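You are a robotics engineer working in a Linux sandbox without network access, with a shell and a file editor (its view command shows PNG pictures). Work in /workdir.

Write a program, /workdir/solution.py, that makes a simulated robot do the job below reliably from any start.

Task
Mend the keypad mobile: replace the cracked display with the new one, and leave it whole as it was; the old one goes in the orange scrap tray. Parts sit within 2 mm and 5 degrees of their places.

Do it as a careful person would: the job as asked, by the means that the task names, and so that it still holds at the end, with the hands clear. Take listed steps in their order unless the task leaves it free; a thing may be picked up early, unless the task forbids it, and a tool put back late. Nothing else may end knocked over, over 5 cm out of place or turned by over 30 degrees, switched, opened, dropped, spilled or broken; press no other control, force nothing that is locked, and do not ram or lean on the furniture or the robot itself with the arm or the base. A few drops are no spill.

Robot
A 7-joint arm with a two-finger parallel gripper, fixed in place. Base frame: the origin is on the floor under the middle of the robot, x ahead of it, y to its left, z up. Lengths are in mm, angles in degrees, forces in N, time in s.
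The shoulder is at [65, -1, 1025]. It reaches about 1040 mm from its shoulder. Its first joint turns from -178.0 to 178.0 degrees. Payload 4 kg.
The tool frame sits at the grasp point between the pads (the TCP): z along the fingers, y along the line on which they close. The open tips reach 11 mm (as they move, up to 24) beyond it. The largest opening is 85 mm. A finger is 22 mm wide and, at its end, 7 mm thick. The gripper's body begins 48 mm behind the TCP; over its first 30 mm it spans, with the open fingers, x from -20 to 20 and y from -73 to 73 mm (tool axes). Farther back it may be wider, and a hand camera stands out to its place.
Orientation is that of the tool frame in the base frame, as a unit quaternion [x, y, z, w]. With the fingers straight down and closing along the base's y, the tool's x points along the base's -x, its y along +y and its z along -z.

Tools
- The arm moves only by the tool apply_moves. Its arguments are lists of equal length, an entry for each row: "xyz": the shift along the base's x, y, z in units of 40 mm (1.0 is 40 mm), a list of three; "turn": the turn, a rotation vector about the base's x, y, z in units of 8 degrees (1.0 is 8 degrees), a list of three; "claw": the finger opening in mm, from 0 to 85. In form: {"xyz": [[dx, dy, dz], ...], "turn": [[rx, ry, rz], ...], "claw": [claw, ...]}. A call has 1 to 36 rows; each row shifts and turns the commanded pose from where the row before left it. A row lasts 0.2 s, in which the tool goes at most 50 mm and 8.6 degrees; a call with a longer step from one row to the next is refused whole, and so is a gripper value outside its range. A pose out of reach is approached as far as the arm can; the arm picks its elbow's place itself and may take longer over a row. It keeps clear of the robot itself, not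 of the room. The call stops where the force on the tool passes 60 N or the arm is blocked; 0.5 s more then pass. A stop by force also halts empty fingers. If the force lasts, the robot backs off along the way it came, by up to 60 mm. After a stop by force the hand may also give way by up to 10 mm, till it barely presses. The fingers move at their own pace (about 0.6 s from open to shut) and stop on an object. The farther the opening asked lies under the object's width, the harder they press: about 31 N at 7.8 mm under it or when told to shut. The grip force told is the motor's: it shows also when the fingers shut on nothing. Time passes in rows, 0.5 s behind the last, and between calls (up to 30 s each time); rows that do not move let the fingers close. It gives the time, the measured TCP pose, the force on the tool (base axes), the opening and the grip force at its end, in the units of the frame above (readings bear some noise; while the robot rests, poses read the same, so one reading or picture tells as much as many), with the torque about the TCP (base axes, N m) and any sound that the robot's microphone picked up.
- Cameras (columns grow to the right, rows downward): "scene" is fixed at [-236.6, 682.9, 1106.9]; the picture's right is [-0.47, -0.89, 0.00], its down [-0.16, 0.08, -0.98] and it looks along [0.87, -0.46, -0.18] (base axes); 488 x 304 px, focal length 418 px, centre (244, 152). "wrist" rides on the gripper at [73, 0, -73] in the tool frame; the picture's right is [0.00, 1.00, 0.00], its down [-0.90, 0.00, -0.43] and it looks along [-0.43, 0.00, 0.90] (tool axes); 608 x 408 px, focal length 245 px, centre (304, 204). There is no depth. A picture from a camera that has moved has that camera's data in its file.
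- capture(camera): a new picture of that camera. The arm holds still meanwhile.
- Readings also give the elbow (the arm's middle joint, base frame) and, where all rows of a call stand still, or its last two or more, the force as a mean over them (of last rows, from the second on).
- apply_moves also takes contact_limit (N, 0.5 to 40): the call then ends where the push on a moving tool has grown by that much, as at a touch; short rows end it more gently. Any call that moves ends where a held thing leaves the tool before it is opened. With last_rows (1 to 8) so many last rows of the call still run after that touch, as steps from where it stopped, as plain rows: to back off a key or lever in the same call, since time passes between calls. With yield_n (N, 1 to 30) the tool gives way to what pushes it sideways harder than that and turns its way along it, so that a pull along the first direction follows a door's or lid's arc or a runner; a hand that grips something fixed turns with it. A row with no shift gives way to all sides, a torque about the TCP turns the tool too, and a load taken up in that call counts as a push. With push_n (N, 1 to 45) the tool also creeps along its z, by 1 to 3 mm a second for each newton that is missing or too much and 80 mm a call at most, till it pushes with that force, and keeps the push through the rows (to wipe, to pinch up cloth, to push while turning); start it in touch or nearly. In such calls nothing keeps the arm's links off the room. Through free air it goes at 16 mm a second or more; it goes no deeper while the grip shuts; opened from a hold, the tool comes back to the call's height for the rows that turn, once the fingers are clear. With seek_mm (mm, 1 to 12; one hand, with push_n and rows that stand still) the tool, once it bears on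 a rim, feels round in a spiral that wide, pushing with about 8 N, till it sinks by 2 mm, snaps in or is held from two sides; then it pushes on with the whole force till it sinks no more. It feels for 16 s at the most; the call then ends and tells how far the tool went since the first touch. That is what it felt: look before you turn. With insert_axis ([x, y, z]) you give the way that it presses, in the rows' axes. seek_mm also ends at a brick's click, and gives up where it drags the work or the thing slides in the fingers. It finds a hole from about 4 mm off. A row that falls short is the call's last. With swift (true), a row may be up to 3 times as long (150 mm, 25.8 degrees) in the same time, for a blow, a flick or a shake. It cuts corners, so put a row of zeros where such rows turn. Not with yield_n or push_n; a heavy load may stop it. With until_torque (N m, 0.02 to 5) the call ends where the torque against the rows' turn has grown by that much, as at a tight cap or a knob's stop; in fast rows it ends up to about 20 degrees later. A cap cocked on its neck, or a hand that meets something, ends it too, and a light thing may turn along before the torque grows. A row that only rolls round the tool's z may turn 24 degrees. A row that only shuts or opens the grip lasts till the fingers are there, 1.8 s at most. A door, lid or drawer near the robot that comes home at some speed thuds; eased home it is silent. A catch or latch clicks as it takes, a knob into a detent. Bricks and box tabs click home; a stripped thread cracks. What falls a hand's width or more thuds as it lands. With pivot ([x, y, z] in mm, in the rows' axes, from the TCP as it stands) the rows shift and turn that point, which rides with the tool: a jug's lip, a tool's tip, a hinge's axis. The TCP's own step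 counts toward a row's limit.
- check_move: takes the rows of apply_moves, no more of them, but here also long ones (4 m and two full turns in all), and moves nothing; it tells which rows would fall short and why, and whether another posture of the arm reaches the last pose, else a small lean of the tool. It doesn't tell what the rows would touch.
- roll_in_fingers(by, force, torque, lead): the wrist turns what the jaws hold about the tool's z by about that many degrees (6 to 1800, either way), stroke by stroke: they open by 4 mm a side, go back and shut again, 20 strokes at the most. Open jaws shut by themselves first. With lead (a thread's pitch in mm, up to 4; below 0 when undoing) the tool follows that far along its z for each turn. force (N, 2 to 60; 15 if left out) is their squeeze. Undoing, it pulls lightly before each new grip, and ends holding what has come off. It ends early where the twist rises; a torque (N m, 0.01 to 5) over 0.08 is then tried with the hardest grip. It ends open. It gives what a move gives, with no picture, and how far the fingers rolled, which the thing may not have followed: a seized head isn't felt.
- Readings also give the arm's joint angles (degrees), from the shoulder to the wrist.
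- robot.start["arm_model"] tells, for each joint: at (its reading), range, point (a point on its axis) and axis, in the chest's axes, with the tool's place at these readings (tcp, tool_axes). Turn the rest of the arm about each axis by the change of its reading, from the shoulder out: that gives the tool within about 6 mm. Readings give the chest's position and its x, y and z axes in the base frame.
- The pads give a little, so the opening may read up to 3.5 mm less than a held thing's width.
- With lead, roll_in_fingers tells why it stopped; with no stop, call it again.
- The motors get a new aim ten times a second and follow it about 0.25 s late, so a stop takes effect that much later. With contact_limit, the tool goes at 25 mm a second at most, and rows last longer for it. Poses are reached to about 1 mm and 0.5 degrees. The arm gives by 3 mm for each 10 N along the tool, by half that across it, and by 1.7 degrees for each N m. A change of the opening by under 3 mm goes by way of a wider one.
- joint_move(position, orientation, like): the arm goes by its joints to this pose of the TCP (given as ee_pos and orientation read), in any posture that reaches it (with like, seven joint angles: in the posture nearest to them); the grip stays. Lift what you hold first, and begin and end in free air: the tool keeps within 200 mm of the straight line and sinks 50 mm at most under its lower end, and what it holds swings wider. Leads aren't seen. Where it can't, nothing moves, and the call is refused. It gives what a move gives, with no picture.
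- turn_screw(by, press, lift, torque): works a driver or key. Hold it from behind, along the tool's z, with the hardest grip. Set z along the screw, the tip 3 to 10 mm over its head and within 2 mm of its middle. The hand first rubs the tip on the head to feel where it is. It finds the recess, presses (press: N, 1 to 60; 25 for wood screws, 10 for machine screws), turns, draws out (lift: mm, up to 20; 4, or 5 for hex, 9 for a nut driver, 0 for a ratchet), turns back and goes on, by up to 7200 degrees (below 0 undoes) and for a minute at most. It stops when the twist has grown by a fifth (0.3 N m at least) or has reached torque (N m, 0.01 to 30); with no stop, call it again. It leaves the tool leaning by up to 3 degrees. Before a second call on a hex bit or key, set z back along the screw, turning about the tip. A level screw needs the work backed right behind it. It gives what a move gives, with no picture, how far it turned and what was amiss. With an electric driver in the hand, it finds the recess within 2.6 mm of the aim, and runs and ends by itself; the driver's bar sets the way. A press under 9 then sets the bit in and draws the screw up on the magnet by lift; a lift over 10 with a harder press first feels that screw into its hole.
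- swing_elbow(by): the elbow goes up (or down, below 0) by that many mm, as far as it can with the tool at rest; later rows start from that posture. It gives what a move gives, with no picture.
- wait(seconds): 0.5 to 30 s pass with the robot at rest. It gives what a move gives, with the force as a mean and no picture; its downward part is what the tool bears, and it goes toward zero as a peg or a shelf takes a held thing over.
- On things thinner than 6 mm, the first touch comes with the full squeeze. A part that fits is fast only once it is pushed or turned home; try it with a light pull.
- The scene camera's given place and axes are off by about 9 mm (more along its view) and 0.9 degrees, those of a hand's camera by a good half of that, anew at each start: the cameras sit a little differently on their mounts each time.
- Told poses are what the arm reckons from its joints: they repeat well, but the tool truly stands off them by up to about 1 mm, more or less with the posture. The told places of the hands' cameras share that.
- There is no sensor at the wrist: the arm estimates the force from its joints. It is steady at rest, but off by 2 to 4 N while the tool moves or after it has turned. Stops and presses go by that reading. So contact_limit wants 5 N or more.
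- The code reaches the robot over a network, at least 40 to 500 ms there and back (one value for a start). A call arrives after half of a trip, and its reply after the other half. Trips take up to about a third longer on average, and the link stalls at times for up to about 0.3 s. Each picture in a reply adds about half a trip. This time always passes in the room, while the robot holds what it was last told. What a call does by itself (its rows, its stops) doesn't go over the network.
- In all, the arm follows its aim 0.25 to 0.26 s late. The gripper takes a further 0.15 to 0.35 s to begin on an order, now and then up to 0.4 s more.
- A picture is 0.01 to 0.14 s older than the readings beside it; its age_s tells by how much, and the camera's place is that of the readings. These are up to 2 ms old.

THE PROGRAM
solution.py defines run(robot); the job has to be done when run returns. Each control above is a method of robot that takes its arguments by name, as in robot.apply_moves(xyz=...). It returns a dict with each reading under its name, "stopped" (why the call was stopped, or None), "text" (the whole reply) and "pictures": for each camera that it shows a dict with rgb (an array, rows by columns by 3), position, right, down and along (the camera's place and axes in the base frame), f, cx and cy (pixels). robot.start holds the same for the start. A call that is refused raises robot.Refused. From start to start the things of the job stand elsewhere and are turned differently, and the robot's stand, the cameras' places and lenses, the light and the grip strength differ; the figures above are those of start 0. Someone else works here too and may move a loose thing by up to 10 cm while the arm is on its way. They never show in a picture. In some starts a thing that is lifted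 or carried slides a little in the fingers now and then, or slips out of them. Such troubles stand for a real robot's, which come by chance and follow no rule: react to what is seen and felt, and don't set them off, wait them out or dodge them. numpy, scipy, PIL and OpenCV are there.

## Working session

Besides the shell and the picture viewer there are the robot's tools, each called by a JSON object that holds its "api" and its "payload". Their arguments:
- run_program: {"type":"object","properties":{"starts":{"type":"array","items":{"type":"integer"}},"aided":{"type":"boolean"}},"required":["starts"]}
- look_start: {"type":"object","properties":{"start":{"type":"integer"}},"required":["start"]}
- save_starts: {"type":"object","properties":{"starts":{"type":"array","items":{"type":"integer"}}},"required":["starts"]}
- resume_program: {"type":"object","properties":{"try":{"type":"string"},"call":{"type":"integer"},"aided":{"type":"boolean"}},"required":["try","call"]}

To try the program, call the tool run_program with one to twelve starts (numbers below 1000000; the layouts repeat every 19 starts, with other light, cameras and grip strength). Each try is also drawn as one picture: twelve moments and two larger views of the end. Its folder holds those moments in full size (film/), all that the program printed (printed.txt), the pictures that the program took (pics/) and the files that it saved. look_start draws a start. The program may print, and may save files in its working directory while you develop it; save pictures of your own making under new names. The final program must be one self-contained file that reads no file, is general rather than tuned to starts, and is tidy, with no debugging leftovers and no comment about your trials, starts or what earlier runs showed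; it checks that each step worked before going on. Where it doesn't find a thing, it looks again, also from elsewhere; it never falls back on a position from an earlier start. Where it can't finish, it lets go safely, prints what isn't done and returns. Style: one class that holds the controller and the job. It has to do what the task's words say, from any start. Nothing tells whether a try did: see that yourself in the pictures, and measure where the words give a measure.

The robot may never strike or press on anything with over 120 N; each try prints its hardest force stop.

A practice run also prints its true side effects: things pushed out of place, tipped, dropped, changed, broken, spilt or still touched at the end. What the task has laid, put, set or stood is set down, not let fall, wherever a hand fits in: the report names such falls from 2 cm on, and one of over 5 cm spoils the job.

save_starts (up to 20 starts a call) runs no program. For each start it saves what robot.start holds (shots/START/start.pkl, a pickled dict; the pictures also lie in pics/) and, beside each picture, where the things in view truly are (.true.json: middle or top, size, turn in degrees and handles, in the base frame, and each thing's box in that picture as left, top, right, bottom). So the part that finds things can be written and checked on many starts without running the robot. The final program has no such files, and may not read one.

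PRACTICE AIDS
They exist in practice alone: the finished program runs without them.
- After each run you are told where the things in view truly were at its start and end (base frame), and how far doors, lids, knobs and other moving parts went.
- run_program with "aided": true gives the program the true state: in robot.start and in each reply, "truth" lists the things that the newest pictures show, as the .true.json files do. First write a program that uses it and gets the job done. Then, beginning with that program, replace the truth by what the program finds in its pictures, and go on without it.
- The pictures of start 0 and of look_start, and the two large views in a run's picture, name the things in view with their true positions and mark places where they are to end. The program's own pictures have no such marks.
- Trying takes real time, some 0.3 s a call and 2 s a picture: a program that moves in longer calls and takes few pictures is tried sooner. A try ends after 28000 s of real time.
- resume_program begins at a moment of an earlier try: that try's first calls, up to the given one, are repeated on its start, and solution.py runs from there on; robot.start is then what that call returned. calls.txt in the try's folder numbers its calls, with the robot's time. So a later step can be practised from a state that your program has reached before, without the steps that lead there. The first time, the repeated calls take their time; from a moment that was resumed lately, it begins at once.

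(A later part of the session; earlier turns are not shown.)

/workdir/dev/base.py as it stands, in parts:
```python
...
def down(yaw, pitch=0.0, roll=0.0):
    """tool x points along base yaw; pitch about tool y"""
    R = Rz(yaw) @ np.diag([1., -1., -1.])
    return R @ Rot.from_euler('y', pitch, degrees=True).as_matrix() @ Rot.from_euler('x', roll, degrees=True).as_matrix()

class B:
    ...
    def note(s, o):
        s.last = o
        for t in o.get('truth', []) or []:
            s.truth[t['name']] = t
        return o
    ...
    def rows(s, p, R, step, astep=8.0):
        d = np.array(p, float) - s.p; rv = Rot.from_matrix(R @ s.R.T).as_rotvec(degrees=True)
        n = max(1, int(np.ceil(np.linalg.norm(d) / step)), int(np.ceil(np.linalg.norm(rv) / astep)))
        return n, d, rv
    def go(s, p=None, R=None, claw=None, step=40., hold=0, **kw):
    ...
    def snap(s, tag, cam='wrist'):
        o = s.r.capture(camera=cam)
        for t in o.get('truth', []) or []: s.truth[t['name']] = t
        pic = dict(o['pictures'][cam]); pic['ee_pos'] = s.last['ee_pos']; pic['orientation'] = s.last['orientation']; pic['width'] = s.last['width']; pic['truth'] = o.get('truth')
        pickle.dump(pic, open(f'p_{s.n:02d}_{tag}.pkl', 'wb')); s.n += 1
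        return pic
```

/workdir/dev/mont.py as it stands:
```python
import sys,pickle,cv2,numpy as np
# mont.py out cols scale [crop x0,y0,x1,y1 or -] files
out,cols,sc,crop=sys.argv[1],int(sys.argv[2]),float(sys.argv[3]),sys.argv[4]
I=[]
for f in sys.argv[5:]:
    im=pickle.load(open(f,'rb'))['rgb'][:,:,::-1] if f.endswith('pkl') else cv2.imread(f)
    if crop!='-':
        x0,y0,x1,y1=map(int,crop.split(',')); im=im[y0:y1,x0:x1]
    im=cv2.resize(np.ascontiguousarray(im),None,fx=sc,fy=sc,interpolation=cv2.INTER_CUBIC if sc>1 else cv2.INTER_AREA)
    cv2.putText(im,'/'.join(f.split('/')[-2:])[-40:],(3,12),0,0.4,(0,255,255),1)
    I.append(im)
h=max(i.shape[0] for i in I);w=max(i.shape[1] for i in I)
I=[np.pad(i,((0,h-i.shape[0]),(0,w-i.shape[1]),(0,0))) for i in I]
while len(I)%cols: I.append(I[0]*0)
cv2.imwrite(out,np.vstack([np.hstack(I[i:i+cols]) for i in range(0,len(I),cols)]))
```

View /workdir/v/a.png

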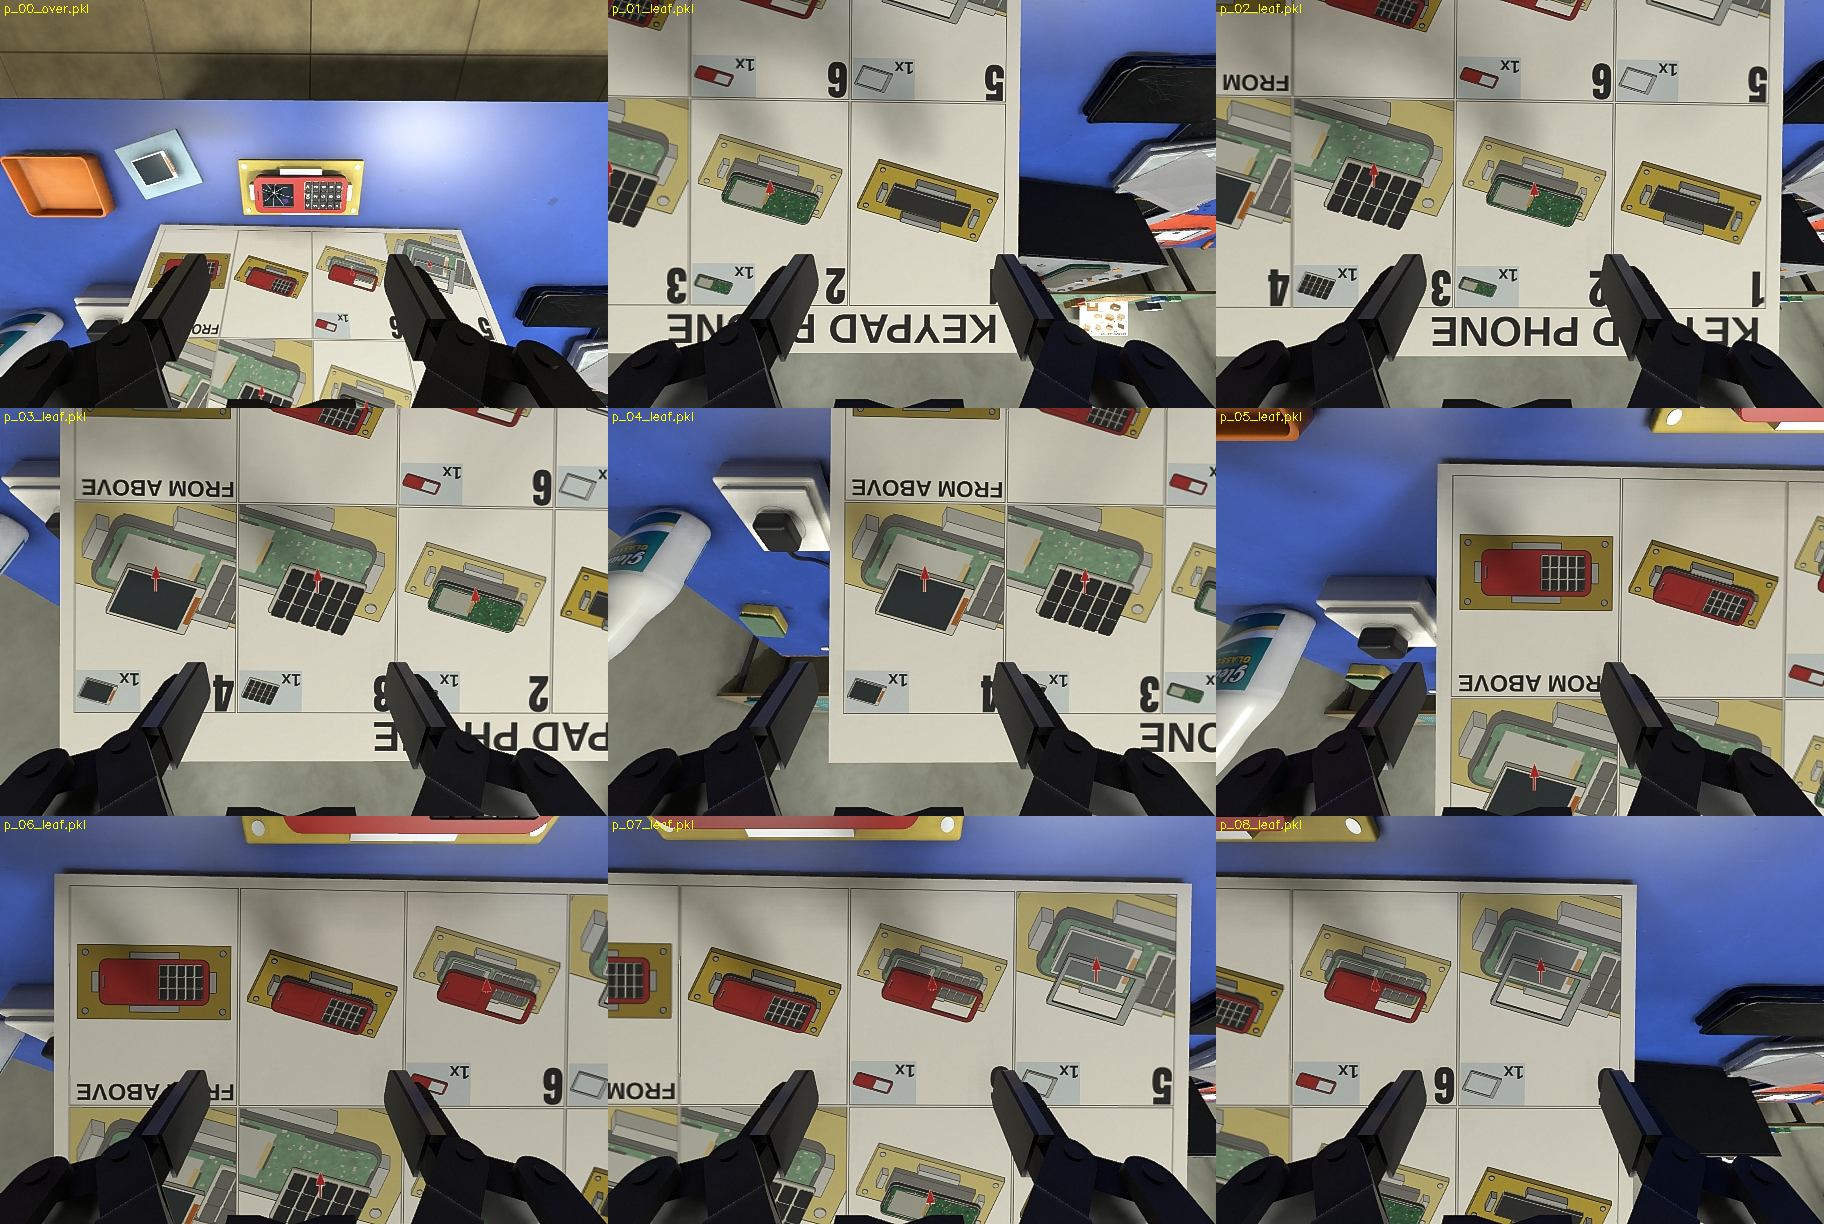

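View /workdir/v/b.png

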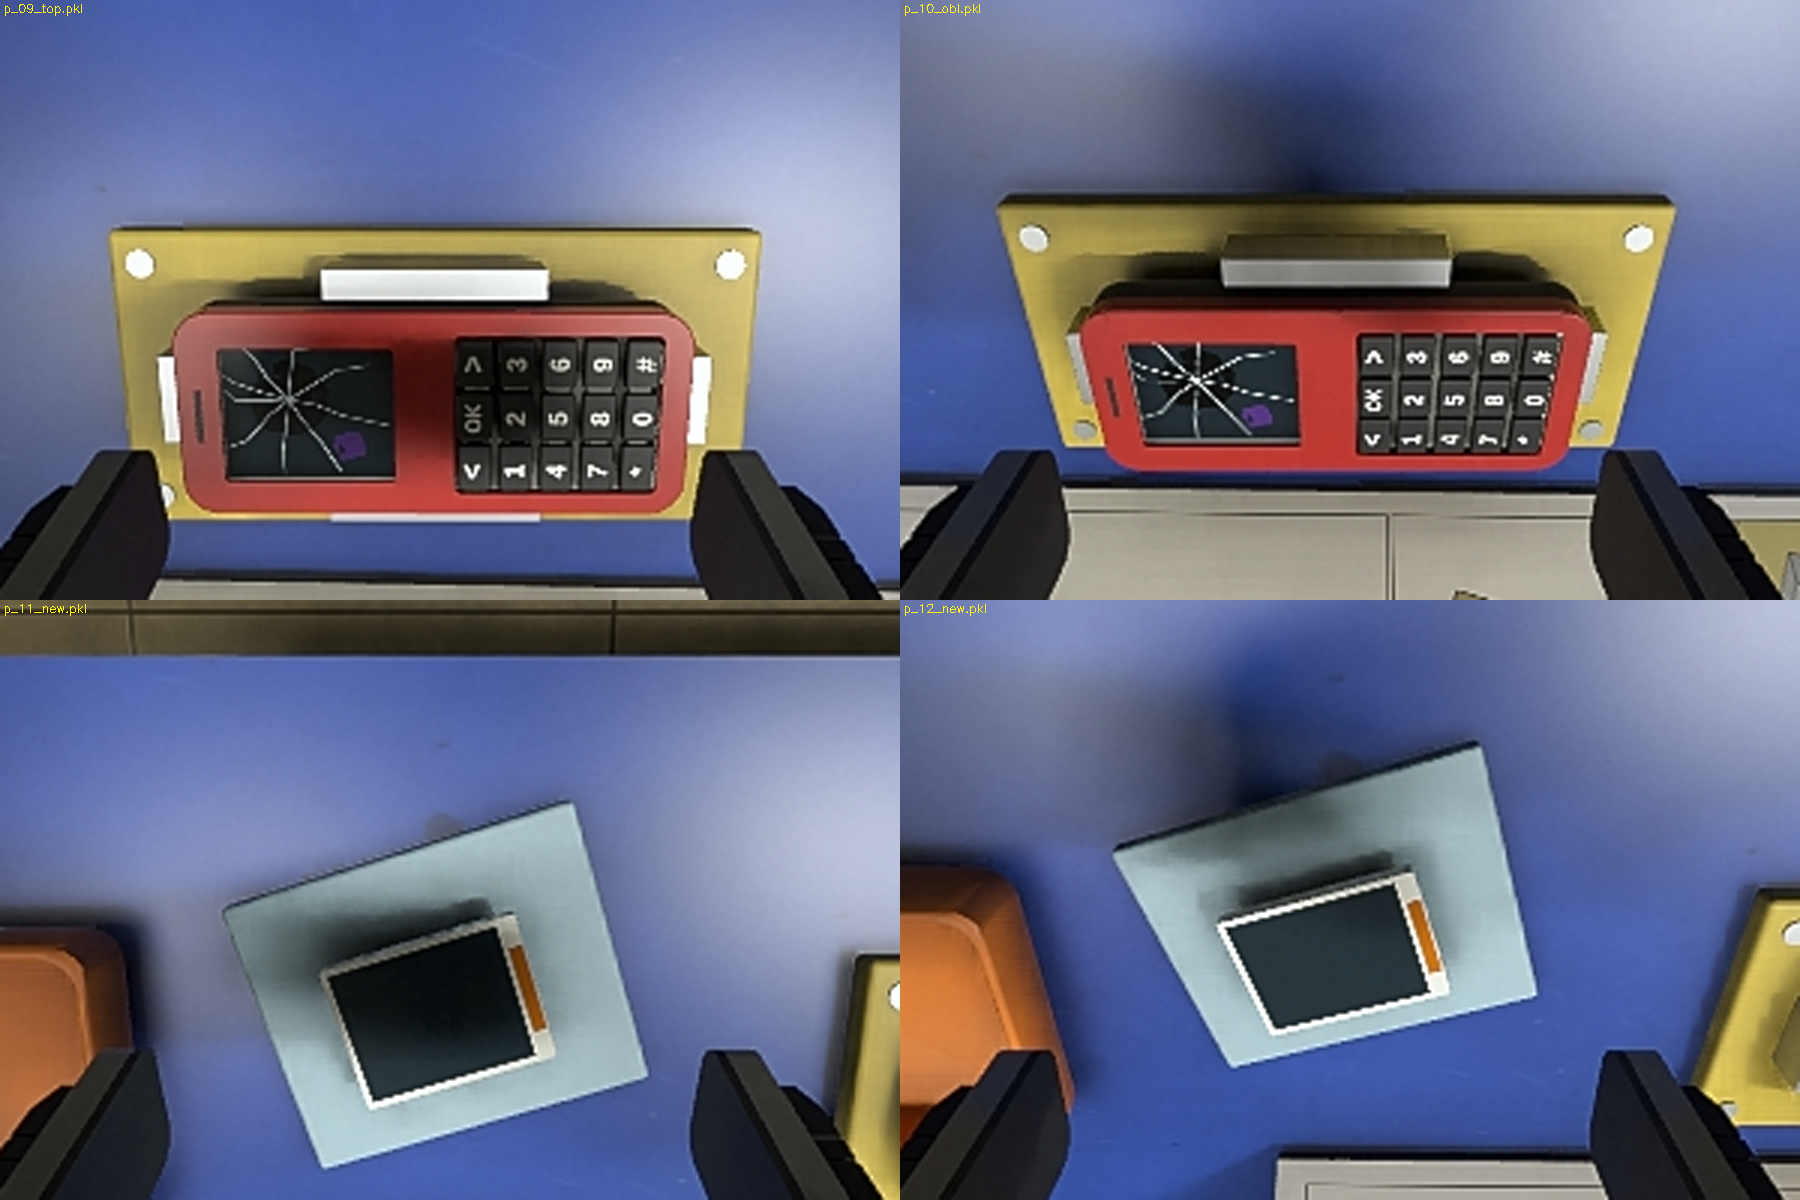

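```bash
cd /workdir && cat >> dev/base.py <<'EOF'
    def meas(s):
        return np.array(s.last['ee_pos'], float), Rot.from_quat(s.last['orientation']).as_matrix()
    def err(s, p, R):
        mp, mR = s.meas()
        return np.array(p) - mp, Rot.from_matrix(R @ mR.T).as_rotvec(degrees=True)
    def rel(s, d, rv=(0,0,0), n=1, hold=0, claw=None, **kw):
        if claw is not None: s.claw = claw
        X = [list(np.array(d) / n / 40)] * n + [[0, 0, 0]] * hold; T = [list(np.array(rv) / n / 8)] * n + [[0, 0, 0]] * hold
        o = s.note(s.r.apply_moves(xyz=X, turn=T, claw=[float(s.claw)] * len(X), **kw))
        s.p = s.p + d; s.R = Rot.from_rotvec(rv, degrees=True).as_matrix() @ s.R
        if o['stopped'] or 'push_n' in kw: s.p, s.R = s.meas()
        return o
    def servo(s, p, R, it=4, verbose=False, tol=.2, **kw):
        s.go(p, R, **kw)
        for i in range(it):
            e, r = s.err(p, R)
            if verbose: print('   e', np.round(e, 1), np.round(r, 2), s.last['wrist_force'])
            if np.abs(e).max() < tol and np.abs(r).max() < .2: break
            s.rel(e, r)
    def sh(s, tag):
        o = s.last; p, R = s.meas(); q = p - s.c
        T = np.array([U, V, Z])
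        rv = T @ Rot.from_matrix(R @ down(135).T).as_rotvec(degrees=True)
        print(tag, 't', o['clock'], 'uvz', np.round(T @ q, 1), 'tip', round(q[2] - ext(o['width']), 1), 'r', np.round(rv, 1), 'F', np.round(T @ o['wrist_force'], 1), 'w', o['width'], o['finger_force'], o['stopped'] or '',
              *[l for l in o['text'].split('\n') if l.split(':')[0] not in ('clock','ee_pos','orientation','wrist_force','wrist_torque','width','finger_force','joint angles','elbow','chest position','chest axes', "joints allow a turn about the tool's z of")])
U = np.array([1, -1, 0]) / 2**.5; V = np.array([1, 1, 0]) / 2**.5; Z = np.array([0, 0, 1.])
def ext(w): return 11 + np.sqrt(57.49**2 - (37 - (85 - w) / 2)**2) - 44
def exact(c):
    u = round((np.dot(c, U) - 30) / 50) * 50 + 30; v = round((np.dot(c, V) - 35) / 50) * 50 + 35
    return u * U + v * V + 800 * Z
EOF
cat > dev/e2.py <<'EOF'
def run(robot):
    b = B(robot)
    c = b.c = exact(b.truth['keypad phone']['centre'])
    R = down(135)
    b.go(c - 40 * V + 200 * Z, R)
    b.servo(c + 90 * Z, R, verbose=True, it=5); b.snap('a')
    b.servo(c - 130 * U + 45 * Z, R, verbose=True, it=5, claw=40); b.sh('overtable')
    b.rel(-30 * Z, n=30, contact_limit=5); b.sh('touch')
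    b.rel(0 * Z, n=3); b.sh('still')
    for i in range(3):
        b.rel(-.7 * Z, hold=2); b.sh('in')
    for i in range(7):
        b.rel(.7 * Z, hold=2); b.sh('out')
    b.go(c - 130 * U + 65 * Z, R, claw=58)
    b.servo(c + 60 * Z, R, verbose=True); b.snap('b')
    b.servo(c + (25.5 + ext(47)) * Z, R, verbose=True, step=5); b.sh('at'); b.snap('c')
    b.rel(0 * Z, claw=38, hold=2); b.sh('grip'); b.snap('d')
    for i in range(12):
        b.rel(1 * Z, hold=2); b.sh('pull')
    b.snap('e')
EOF
cat dev/base.py dev/e2.py > solution.py
```

```text
(no output)
```

{"api": "run_program", "payload": {"starts": [1], "aided": true}}

```text
start 1: the program crashed; ended at 4 s after 3 calls; force stops 0; side effects: none; picture: runs/004_start1/film.png
truly, at the start (base frame, mm): new display middle [539.0, 265.0, 815.0], turned -62.0 degrees; keypad phone middle [435.0, 392.0, 821.0], turned -45.0 degrees; black keypad middle [416.0, 412.0, 827.0], turned -45.0 degrees; red front cover middle [435.0, 392.0, 827.0], turned -45.0 degrees; cracked display middle [453.0, 374.0, 826.0], turned -45.0 degrees; scrap top [643.0, 177.0, 804.0], turned -45.0 degrees; orange scrap tray middle [643.0, 177.0, 811.0], turned -45.0 degrees; display rest middle [539.0, 265.0, 806.0], turned -62.0 degrees
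truly, at the end (base frame, mm): new display middle [539.0, 265.0, 815.0], turned -62.0 degrees; keypad phone middle [435.0, 392.0, 821.0], turned -45.0 degrees; black keypad middle [416.0, 412.0, 827.0], turned -45.0 degrees; red front cover middle [435.0, 392.0, 827.0], turned -45.0 degrees; cracked display middle [453.0, 374.0, 826.0], turned -45.0 degrees; scrap top [643.0, 177.0, 804.0], turned -45.0 degrees; display rest middle [539.0, 265.0, 806.0], turned -62.0 degrees; keypad phone leaflet middle [547.0, 505.0, 933.0], turned -45.0 degrees; orange scrap tray middle [643.0, 177.0, 811.0], turned -45.0 degrees
   e [  15.6   92.4 -112.6] [-0.68  0.16 -8.02] [1.1, -1.5, -2.9]
Traceback (most recent call last):
  File "solution.py", line 84, in run
    b.servo(c + 90 * Z, R, verbose=True, it=5); b.snap('a')
    ~~~~~~~^^^^^^^^^^^^^^^^^^^^^^^^^^^^^^^^^^^
  File "solution.py", line 67, in servo
    s.rel(e, r)
    ~~~~~^^^^^^
  File "solution.py", line 57, in rel
    o = s.note(s.r.apply_moves(xyz=X, turn=T, claw=[float(s.claw)] * len(X), **kw))
               ~~~~~~~~~~~~~~~^^^^^^^^^^^^^^^^^^^^^^^^^^^^^^^^^^^^^^^^^^^^^^^^^^^^
Refused: row 1 steps farther than a row can; nothing moved
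```

```bash
cd /workdir; d=$(ls -d runs/* | tail -1); cat $d/printed.txt | cut -c1-260; python3 dev/mont.py v/a.png 2 2 104,84,504,384 $d/p_0[1-4]*.pkl
```

```text
   e [  15.6   92.4 -112.6] [-0.68  0.16 -8.02] [1.1, -1.5, -2.9]
Traceback (most recent call last):
  File "solution.py", line 84, in run
    b.servo(c + 90 * Z, R, verbose=True, it=5); b.snap('a')
    ~~~~~~~^^^^^^^^^^^^^^^^^^^^^^^^^^^^^^^^^^^
  File "solution.py", line 67, in servo
    s.rel(e, r)
    ~~~~~^^^^^^
  File "solution.py", line 57, in rel
    o = s.note(s.r.apply_moves(xyz=X, turn=T, claw=[float(s.claw)] * len(X), **kw))
               ~~~~~~~~~~~~~~~^^^^^^^^^^^^^^^^^^^^^^^^^^^^^^^^^^^^^^^^^^^^^^^^^^^^
Refused: row 1 steps farther than a row can; nothing moved
Traceback (most recent call last):
  File "/workdir/dev/mont.py", line 6, in <module>
    im=pickle.load(open(f,'rb'))['rgb'][:,:,::-1] if f.endswith('pkl') else cv2.imread(f)
                   ~~~~^^^^^^^^
FileNotFoundError: [Errno 2] No such file or directory: 'runs/004_start1/p_0[1-4]*.pkl'
```

View /workdir/v/a.png

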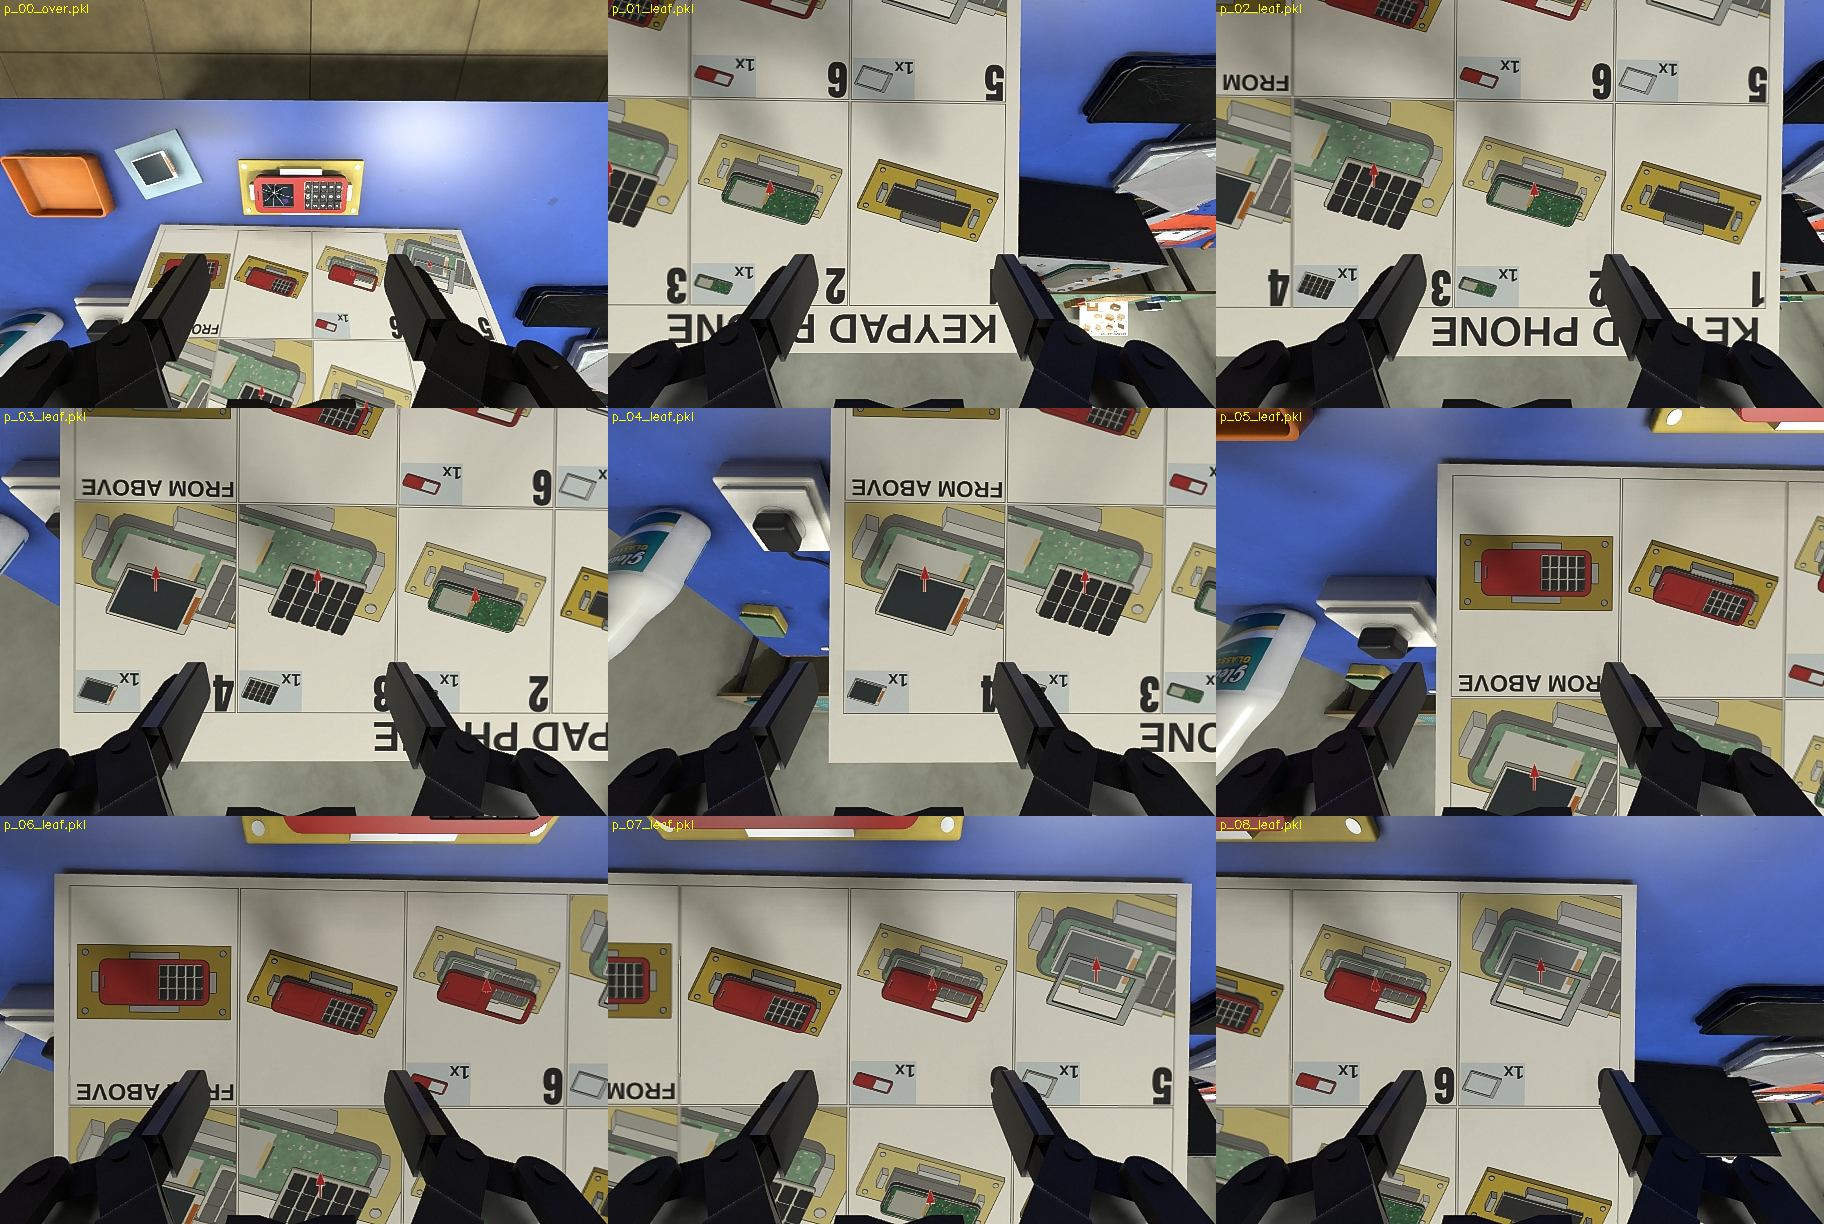

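```bash
cd /workdir && python3 - <<'EOF'
s=open('dev/e2.py').read()
s=s.replace("""    b.go(c - 40 * V + 200 * Z, R)
""","""    n, d, rv = b.rows(c - 40 * V + 200 * Z, R, 40)
    print(robot.check_move(xyz=[list(d/n/40)]*n, turn=[list(rv/n/8)]*n, claw=[85]*n))
    p = c - 100 * V + 230 * Z
    a = np.degrees(np.arctan2(p[1], p[0] - 60))
    o = b.note(robot.joint_move(position=list(p), orientation=list(Rot.from_matrix(R).as_quat()), like=[a, 25, 0, 80, 0, 75, 135 - a]))
    print(o['text']); b.p = p; b.R = R
""")
open('dev/e2.py','w').write(s)
EOF
cat dev/base.py dev/e2.py > solution.py
```

```text
(no output)
```

{"api": "run_program", "payload": {"starts": [1], "aided": true}}

```text
start 1: the program ran to its end; ended at 63 s after 55 calls; force stops 0; side effects: kp cover is still touched; picture: runs/005_start1/film.png
truly, at the start (base frame, mm): new display middle [539.0, 265.0, 815.0], turned -62.0 degrees; keypad phone middle [435.0, 392.0, 821.0], turned -45.0 degrees; black keypad middle [416.0, 412.0, 827.0], turned -45.0 degrees; red front cover middle [435.0, 392.0, 827.0], turned -45.0 degrees; cracked display middle [453.0, 374.0, 826.0], turned -45.0 degrees; scrap top [643.0, 177.0, 804.0], turned -45.0 degrees; orange scrap tray middle [643.0, 177.0, 811.0], turned -45.0 degrees; display rest middle [539.0, 265.0, 806.0], turned -62.0 degrees
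truly, at the end (base frame, mm): new display middle [539.0, 265.0, 815.0], turned -62.0 degrees; keypad phone middle [435.0, 392.0, 821.0], turned -45.0 degrees; black keypad middle [416.0, 412.0, 827.0], turned -45.0 degrees; steel screen frame middle [453.0, 374.0, 827.0], turned -45.0 degrees; red front cover middle [435.0, 393.0, 839.0], turned -45.0 degrees; cracked display middle [453.0, 374.0, 826.0], turned -45.0 degrees; scrap top [643.0, 177.0, 804.0], turned -45.0 degrees; keypad phone leaflet middle [547.0, 505.0, 933.0], turned -45.0 degrees; display rest middle [539.0, 265.0, 806.0], turned -62.0 degrees; orange scrap tray middle [643.0, 177.0, 811.0], turned -45.0 degrees; screen warmer middle [714.0, 629.0, 839.0], turned 135.0 degrees
p 0.9 r [ 0.3 -0.  -0. ] F [-0.   0.1 -0.2] w 40.4 0.0  mean force: [-0.01, 0.3, -0.09]
out t 34.2 uvz [-130.    -0.5   24.5] tip 1.9 r [ 0.3 -0.  -0. ] F [-0.1  0.4  0.5] w 40.4 0.1  mean force: [0.3, 0.2, 0.51]
out t 35.4 uvz [-130.1   -0.6   25.8] tip 3.2 r [ 0.3 -0.  -0. ] F [0.1 0.5 1.2] w 40.4 0.0  mean force: [0.48, 0.33, 0.69]
   e [-0.5 -0.3  0. ] [-0.04 -0.11 -0.08] [-0.8, 0.1, 0.3]
   e [-0.4 -0.4  0. ] [ 0.11 -0.04 -0.08] [-0.1, 0.9, 0.2]
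   e [ 0.3  0.7 -0.2] [ 0.11 -0.04 -0.08] [-1.0, 1.0, 0.3]
   e [0.3 0.2 0.2] [-0.32  0.13 -0.08] [0.3, 1.0, 1.1]
   e [-0.  -0.5  0.4] [ 0.21 -0.09 -0.08] [-0.6, 1.6, 0.7]
   e [-0.3  0.7 -0.9] [-0.32  0.13  0.03] [-1.5, 0.9, 0.2]
   e [-0.2 -0.3  0.2] [ 0.11 -0.04 -0.08] [-0.6, 0.9, 1.0]
   e [-0.2 -0.3  0.3] [ 0.11 -0.04 -0.08] [-0.1, 1.0, 0.2]
at t 45.7 uvz [ 0.5 -0.8 47. ] tip 27.6 r [-0.1 -0.   0.1] F [-1.3 -0.8  0.1] w 58.4 0.1 
grip t 48.1 uvz [ 0.6 -1.  47.4] tip 25.8 r [-0.1 -0.   0.1] F [-0.8 -2.8  0.1] w 46.8 33.4  mean force: [-2.13, -0.53, 0.41]
pull t 49.5 uvz [ 0.6 -1.  47.4] tip 25.8 r [-0.1 -0.   0.1] F [-0.6 -2.5 -0.4] w 46.8 32.9  mean force: [-2.1, -1.37, -0.53]
pull t 50.7 uvz [ 0.5 -0.3 49.1] tip 27.5 r [ 0.3  0.1 -0. ] F [-1.1 -0.3  0.8] w 46.8 33.5  mean force: [-1.22, -0.49, 0.0] heard: pop
pull t 51.9 uvz [ 0.3 -0.6 50.2] tip 28.6 r [0.2 0.1 0.1] F [-0.4 -1.   0.9] w 46.8 33.5  mean force: [-1.08, -0.44, 0.71]
pull t 53.1 uvz [ 0.1 -0.5 51.6] tip 30.0 r [0.3 0.1 0.1] F [-0.8 -0.   0.7] w 46.8 33.0  mean force: [-0.67, 0.57, 0.8]
pull t 54.3 uvz [ 0.3 -0.1 52.2] tip 30.6 r [0.3 0.1 0.1] F [-0.6 -0.2  1.4] w 46.8 33.2  mean force: [-0.7, 0.28, 1.36]
pull t 55.5 uvz [ 0.1 -0.4 53.1] tip 31.5 r [0.3 0.1 0.1] F [-1.  -0.1  1.5] w 46.8 33.6  mean force: [-0.82, 0.59, 1.27]
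pull t 56.7 uvz [ 0.1 -0.4 54.3] tip 32.7 r [0.3 0.1 0.1] F [-1.3  0.5  1.5] w 46.8 32.8  mean force: [-0.51, 0.98, 1.57]
pull t 57.9 uvz [ 0.2 -0.3 55.1] tip 33.5 r [0.3 0.1 0.1] F [-1.3 -0.1 -0.1] w 46.8 32.9  mean force: [-0.96, 0.97, 0.05]
pull t 59.1 uvz [ 0.1 -0.2 56.3] tip 34.7 r [0.3 0.1 0.1] F [-2.  -0.4  0.8] w 46.8 33.6  mean force: [-1.66, 0.95, 0.87]
pull t 60.3 uvz [ 0.2 -0.6 57.3] tip 35.7 r [0.3 0.1 0.1] F [-2.3 -0.7  0.7] w 46.8 33.3  mean force: [-2.1, 1.2, 0.66]
pull t 61.5 uvz [ 0.1 -0.3 58.3] tip 36.7 r [0.3 0.1 0.1] F [-1.3 -0.8  1.8] w 46.8 33.3  mean force: [-1.69, 0.51, 1.87]
pull t 62.6 uvz [ 0.3 -0.4 59.5] tip 37.9 r [0.3 0.1 0.1] F [-1.6 -0.2  0.1] w 46.8 33.6  mean force: [-1.32, 0.92, 0.32]
```

```bash
cd /workdir; rm v/a.png; d=$(ls -d runs/* | tail -1); cat $d/printed.txt | cut -c1-460; python3 dev/mont.py v/a.png 2 2 104,84,504,384 $d/p_0[1-4]*.pkl
```

```text
{'stopped': None, 'text': 'would fall short: row 9, 10 (row 9: joint 1 at its end (1 is at the shoulder); short by 31.0 mm and 4.0 degrees; another posture of the arm reaches the last pose)', 'would fall short': 'row 9, 10 (row 9: joint 1 at its end (1 is at the shoulder); short by 31.0 mm and 4.0 degrees; another posture of the arm reaches the last pose)', 'truth': [{'name': 'new display', 'centre': [539.0, 265.0, 815.0], 'size': [44.0, 34.0, 3.0], 'yaw':
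clock: 4.7
ee_pos: [364.5, 321.5, 1030.0]
orientation: [0.382, 0.924, 0.0, 0.001]
wrist_force: [1.8, -2.5, -1.0]
wrist_torque: [0.25, 0.14, 0.35]
width: 85.2
finger_force: 0.0
joint angles: [43.8, 19.5, -3.7, 85.6, 1.4, 74.9, 87.4]
elbow: [165.1, 93.1, 1422.0]
chest position: [-0.1, 0.1, 1024.8]
chest axes: [[1.0, 0.0, 0.0], [0.0, 1.0, 0.0], [0.0, 0.0, 1.0]]
   e [ 0.2 -0.2  0. ] [ 0.21 -0.09 -0.23] [0.3, -1.6, -0.6]
   e [0.6 0.8 0. ] [-0.38  0.28  0.28] [1.5, -2.3, -0.6]
   e [-0.7 -0.3  0.2] [ 0.23 -0.34 -0.08] [2.7, -1.5, -0.4]
   e [ 0.7 -0.3  0. ] [-0.02  0.26  0.03] [2.0, -1.3, -2.5]
   e [-0.6  0.  -0.2] [-0.02  0.26  0.03] [1.8, -1.6, -2.1]
   e [ 0.1  0.1 -0.1] [0.26 0.02 0.03] [-0.4, -1.5, -1.3]
   e [ 0.1  0.5 -0.1] [-0.21  0.09  0.03] [-0.2, -1.5, -1.5]
   e [ 0.1  0.3 -0.2] [-0.17  0.19  0.03] [-0.1, -1.2, -1.5]
   e [-0.4 -0.4  0. ] [ 0.04 -0.51  0.03] [0.6, -1.5, -1.4]
   e [ 0.1 -0.3  0.1] [0.26 0.02 0.03] [1.1, -1.3, -3.5]
overtable t 16.3 uvz [-130.1   -0.4   45.1] tip 22.5 r [ 0.3 -0.  -0. ] F [ 2.6 -0.2 -2.7] w 40.4 0.0 
touch t 22.2 uvz [-130.    -0.8   22.5] tip -0.0 r [ 0.3 -0.  -0. ] F [-1.7 -0.8  1.3] w 40.8 0.6 stopped in row 27: the force on the tool changed by as much as was asked; the commanded pose now lies on the row's line, as far along as the tool got stopped in row 27: the force on the tool changed by as much as was asked; the commanded pose now lies on the row's line, as far along as the tool got
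still t 23.4 uvz [-130.1   -0.6   22.5] tip -0.1 r [ 0.3 -0.  -0. ] F [-1.6 -0.5  0.5] w 40.4 0.0  mean force: [-1.51, 0.7, 0.71]
in t 24.6 uvz [-130.    -0.5   22.5] tip -0.0 r [ 0.3 -0.  -0. ] F [-1.6  0.1  2.5] w 40.8 0.4  mean force: [-1.26, 0.85, 1.98]
in t 25.8 uvz [-130.    -0.5   22.4] tip -0.1 r [ 0.3 -0.  -0. ] F [-1.3  0.2  2.7] w 40.8 0.3  mean force: [-0.89, 1.05, 2.71]
in t 27.0 uvz [-130.1   -0.4   22.4] tip -0.1 r [ 0.1  0.  -0. ] F [-1.1  0.1  4.3] w 40.8 0.2  mean force: [-0.85, 0.85, 4.1]
out t 28.2 uvz [-130.1   -0.4   22.4] tip -0.1 r [ 0.1  0.  -0. ] F [-1.3  0.1  4.2] w 40.8 0.8  mean force: [-0.83, 0.93, 4.16]
out t 29.4 uvz [-130.1   -0.4   22.4] tip -0.1 r [ 0.1  0.  -0. ] F [-1.2  0.5  2.7] w 40.8 0.4  mean force: [-0.42, 1.25, 2.7]
out t 30.6 uvz [-130.1   -0.6   22.5] tip -0.1 r [ 0.3 -0.  -0. ] F [-1.1  0.2  0.3] w 40.4 0.1  mean force: [-0.41, 1.11, 0.77]
out t 31.8 uvz [-130.1   -0.6   22.5] tip -0.1 r [ 0.3 -0.  -0. ] F [-0.9 -0.1 -0.1] w 40.4 0.5  mean force: [-0.65, 0.61, 0.0]
out t 33.0 uvz [-130.    -0.5   23.5] tip 0.9 r [ 0.3 -0.  -0. ] F [-0.   0.1 -0.2] w 40.4 0.0  mean force: [-0.01, 0.3, -0.09]
out t 34.2 uvz [-130.    -0.5   24.5] tip 1.9 r [ 0.3 -0.  -0. ] F [-0.1  0.4  0.5] w 40.4 0.1  mean force: [0.3, 0.2, 0.51]
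out t 35.4 uvz [-130.1   -0.6   25.8] tip 3.2 r [ 0.3 -0.  -0. ] F [0.1 0.5 1.2] w 40.4 0.0  mean force: [0.48, 0.33, 0.69]
   e [-0.5 -0.3  0. ] [-0.04 -0.11 -0.08] [-0.8, 0.1, 0.3]
   e [-0.4 -0.4  0. ] [ 0.11 -0.04 -0.08] [-0.1, 0.9, 0.2]
   e [ 0.3  0.7 -0.2] [ 0.11 -0.04 -0.08] [-1.0, 1.0, 0.3]
   e [0.3 0.2 0.2] [-0.32  0.13 -0.08] [0.3, 1.0, 1.1]
   e [-0.  -0.5  0.4] [ 0.21 -0.09 -0.08] [-0.6, 1.6, 0.7]
   e [-0.3  0.7 -0.9] [-0.32  0.13  0.03] [-1.5, 0.9, 0.2]
   e [-0.2 -0.3  0.2] [ 0.11 -0.04 -0.08] [-0.6, 0.9, 1.0]
   e [-0.2 -0.3  0.3] [ 0.11 -0.04 -0.08] [-0.1, 1.0, 0.2]
at t 45.7 uvz [ 0.5 -0.8 47. ] tip 27.6 r [-0.1 -0.   0.1] F [-1.3 -0.8  0.1] w 58.4 0.1 
grip t 48.1 uvz [ 0.6 -1.  47.4] tip 25.8 r [-0.1 -0.   0.1] F [-0.8 -2.8  0.1] w 46.8 33.4  mean force: [-2.13, -0.53, 0.41]
pull t 49.5 uvz [ 0.6 -1.  47.4] tip 25.8 r [-0.1 -0.   0.1] F [-0.6 -2.5 -0.4] w 46.8 32.9  mean force: [-2.1, -1.37, -0.53]
pull t 50.7 uvz [ 0.5 -0.3 49.1] tip 27.5 r [ 0.3  0.1 -0. ] F [-1.1 -0.3  0.8] w 46.8 33.5  mean force: [-1.22, -0.49, 0.0] heard: pop
pull t 51.9 uvz [ 0.3 -0.6 50.2] tip 28.6 r [0.2 0.1 0.1] F [-0.4 -1.   0.9] w 46.8 33.5  mean force: [-1.08, -0.44, 0.71]
pull t 53.1 uvz [ 0.1 -0.5 51.6] tip 30.0 r [0.3 0.1 0.1] F [-0.8 -0.   0.7] w 46.8 33.0  mean force: [-0.67, 0.57, 0.8]
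pull t 54.3 uvz [ 0.3 -0.1 52.2] tip 30.6 r [0.3 0.1 0.1] F [-0.6 -0.2  1.4] w 46.8 33.2  mean force: [-0.7, 0.28, 1.36]
pull t 55.5 uvz [ 0.1 -0.4 53.1] tip 31.5 r [0.3 0.1 0.1] F [-1.  -0.1  1.5] w 46.8 33.6  mean force: [-0.82, 0.59, 1.27]
pull t 56.7 uvz [ 0.1 -0.4 54.3] tip 32.7 r [0.3 0.1 0.1] F [-1.3  0.5  1.5] w 46.8 32.8  mean force: [-0.51, 0.98, 1.57]
pull t 57.9 uvz [ 0.2 -0.3 55.1] tip 33.5 r [0.3 0.1 0.1] F [-1.3 -0.1 -0.1] w 46.8 32.9  mean force: [-0.96, 0.97, 0.05]
pull t 59.1 uvz [ 0.1 -0.2 56.3] tip 34.7 r [0.3 0.1 0.1] F [-2.  -0.4  0.8] w 46.8 33.6  mean force: [-1.66, 0.95, 0.87]
pull t 60.3 uvz [ 0.2 -0.6 57.3] tip 35.7 r [0.3 0.1 0.1] F [-2.3 -0.7  0.7] w 46.8 33.3  mean force: [-2.1, 1.2, 0.66]
pull t 61.5 uvz [ 0.1 -0.3 58.3] tip 36.7 r [0.3 0.1 0.1] F [-1.3 -0.8  1.8] w 46.8 33.3  mean force: [-1.69, 0.51, 1.87]
pull t 62.6 uvz [ 0.3 -0.4 59.5] tip 37.9 r [0.3 0.1 0.1] F [-1.6 -0.2  0.1] w 46.8 33.6  mean force: [-1.32, 0.92, 0.32]
```

View /workdir/v/a.png

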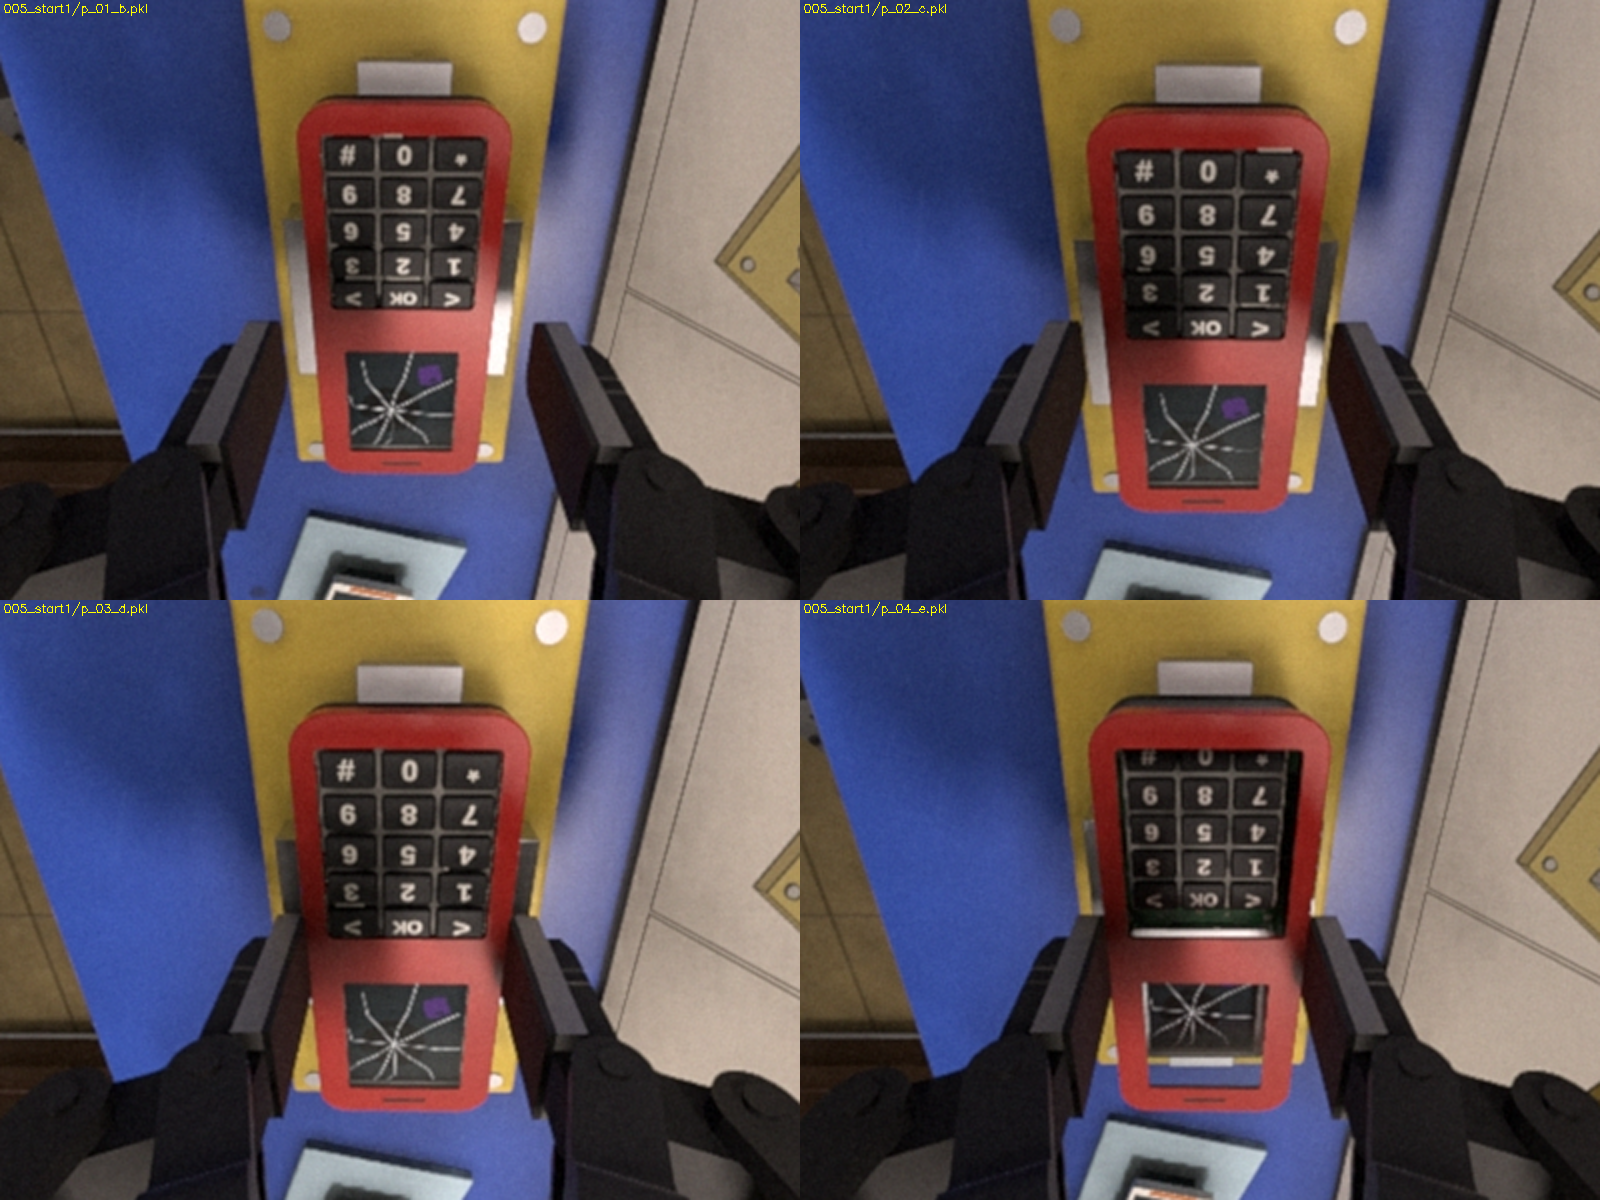

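```bash
cd /workdir && cat > dev/e3.py <<'EOF'
import sys
def run(robot):
    sys.stdout = open('log.txt', 'w', buffering=1) if False else sys.stdout
    b = B(robot)
    c = b.c = exact(b.truth['keypad phone']['centre'])
    R = down(135)
    p = c - 100 * V + 230 * Z
    a = np.degrees(np.arctan2(p[1], p[0] - 60))
    b.note(robot.joint_move(position=list(p), orientation=list(Rot.from_matrix(R).as_quat()), like=[a, 25, 0, 80, 0, 75, 135 - a])); b.p = p; b.R = R
    def tr(n):
        t = b.truth[n]; q = np.array(t['centre']) - c
        print('   TRUE', n, np.round([q @ U, q @ V, q[2]], 1), t['yaw'], t['tilt'], t['foot_top_z'])
    def pick(name, at, w, tip, R=R):
        b.go(at + 68 * Z, R, claw=w + 7); b.snap('over')
        b.servo(at + (tip + ext(w)) * Z, R, step=5, it=1, tol=.4); b.sh('at')
        b.rel(0 * Z, claw=w - 8, hold=1); b.sh('grip'); b.snap('grip')
        b.rel(5 * Z, n=5, hold=2); b.sh('pull')
        b.go(at + 65 * Z, R, step=8); b.sh('up'); b.snap('up'); tr(name)
    def put(name, at, w, tip, press=0):
        b.go(at + 65 * Z, R, step=20); b.snap('carry')
        b.servo(at + (tip + 8 + ext(w)) * Z, R, step=8, it=1, tol=.4); b.sh('above')
        b.rel(-12 * Z, n=12, contact_limit=5); b.sh('touch')
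        for i in range(press):
            b.rel(-1.5 * Z, hold=2); b.sh('press')
        b.rel(0 * Z, claw=w + 7, hold=1); b.sh('open')
        b.go(at + 68 * Z, R, step=8); b.snap('laid'); tr(name)
    cp = c - 150 * U - 20 * V; fp = c - 250 * U - 20 * V; d = c + 26 * U
    pick('red front cover', c, 47, 25.3); put('red front cover', cp, 47, 1.3)
    pick('steel screen frame', d, 37, 25.5); put('steel screen frame', fp, 37, 0.5)
    pick('cracked display', d, 34, 25.0); put('cracked display', c + 299 * U - 5 * V, 34, 5)
    t = b.truth['new display']; n = np.array(t['centre']); n[2] = 800
    pick('new display', n, 34, 14, down(180 + t['yaw'])); put('new display', d, 34, 25, 2)
    pick('steel screen frame', fp, 37, 0.7); put('steel screen frame', d, 37, 25.5, 3)
    pick('red front cover', cp, 47, 1.3); put('red front cover', c, 47, 25.3, 5)
    print(' ' * 1600)
EOF
sed -i "s/o\['stopped'\] or '',/(o['stopped'] or '')[:40],/; s/\*\[l for l in o\['text'\].split('\\\\n') if l.split(':')\[0\] not in ('clock','ee_pos','orientation','wrist_force','wrist_torque','width','finger_force','joint angles','elbow','chest position','chest axes', \"joints/*[l[:60] for l in o['text'].split('\\\\n') if not l.startswith('stopped') and l.split(':')[0] not in ('mean force','clock','ee_pos','orientation','wrist_force','wrist_torque','width','finger_force','joint angles','elbow','chest position','chest axes', \"joints/" dev/base.py
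cat dev/base.py dev/e3.py > solution.py
```

```text
(no output)
```

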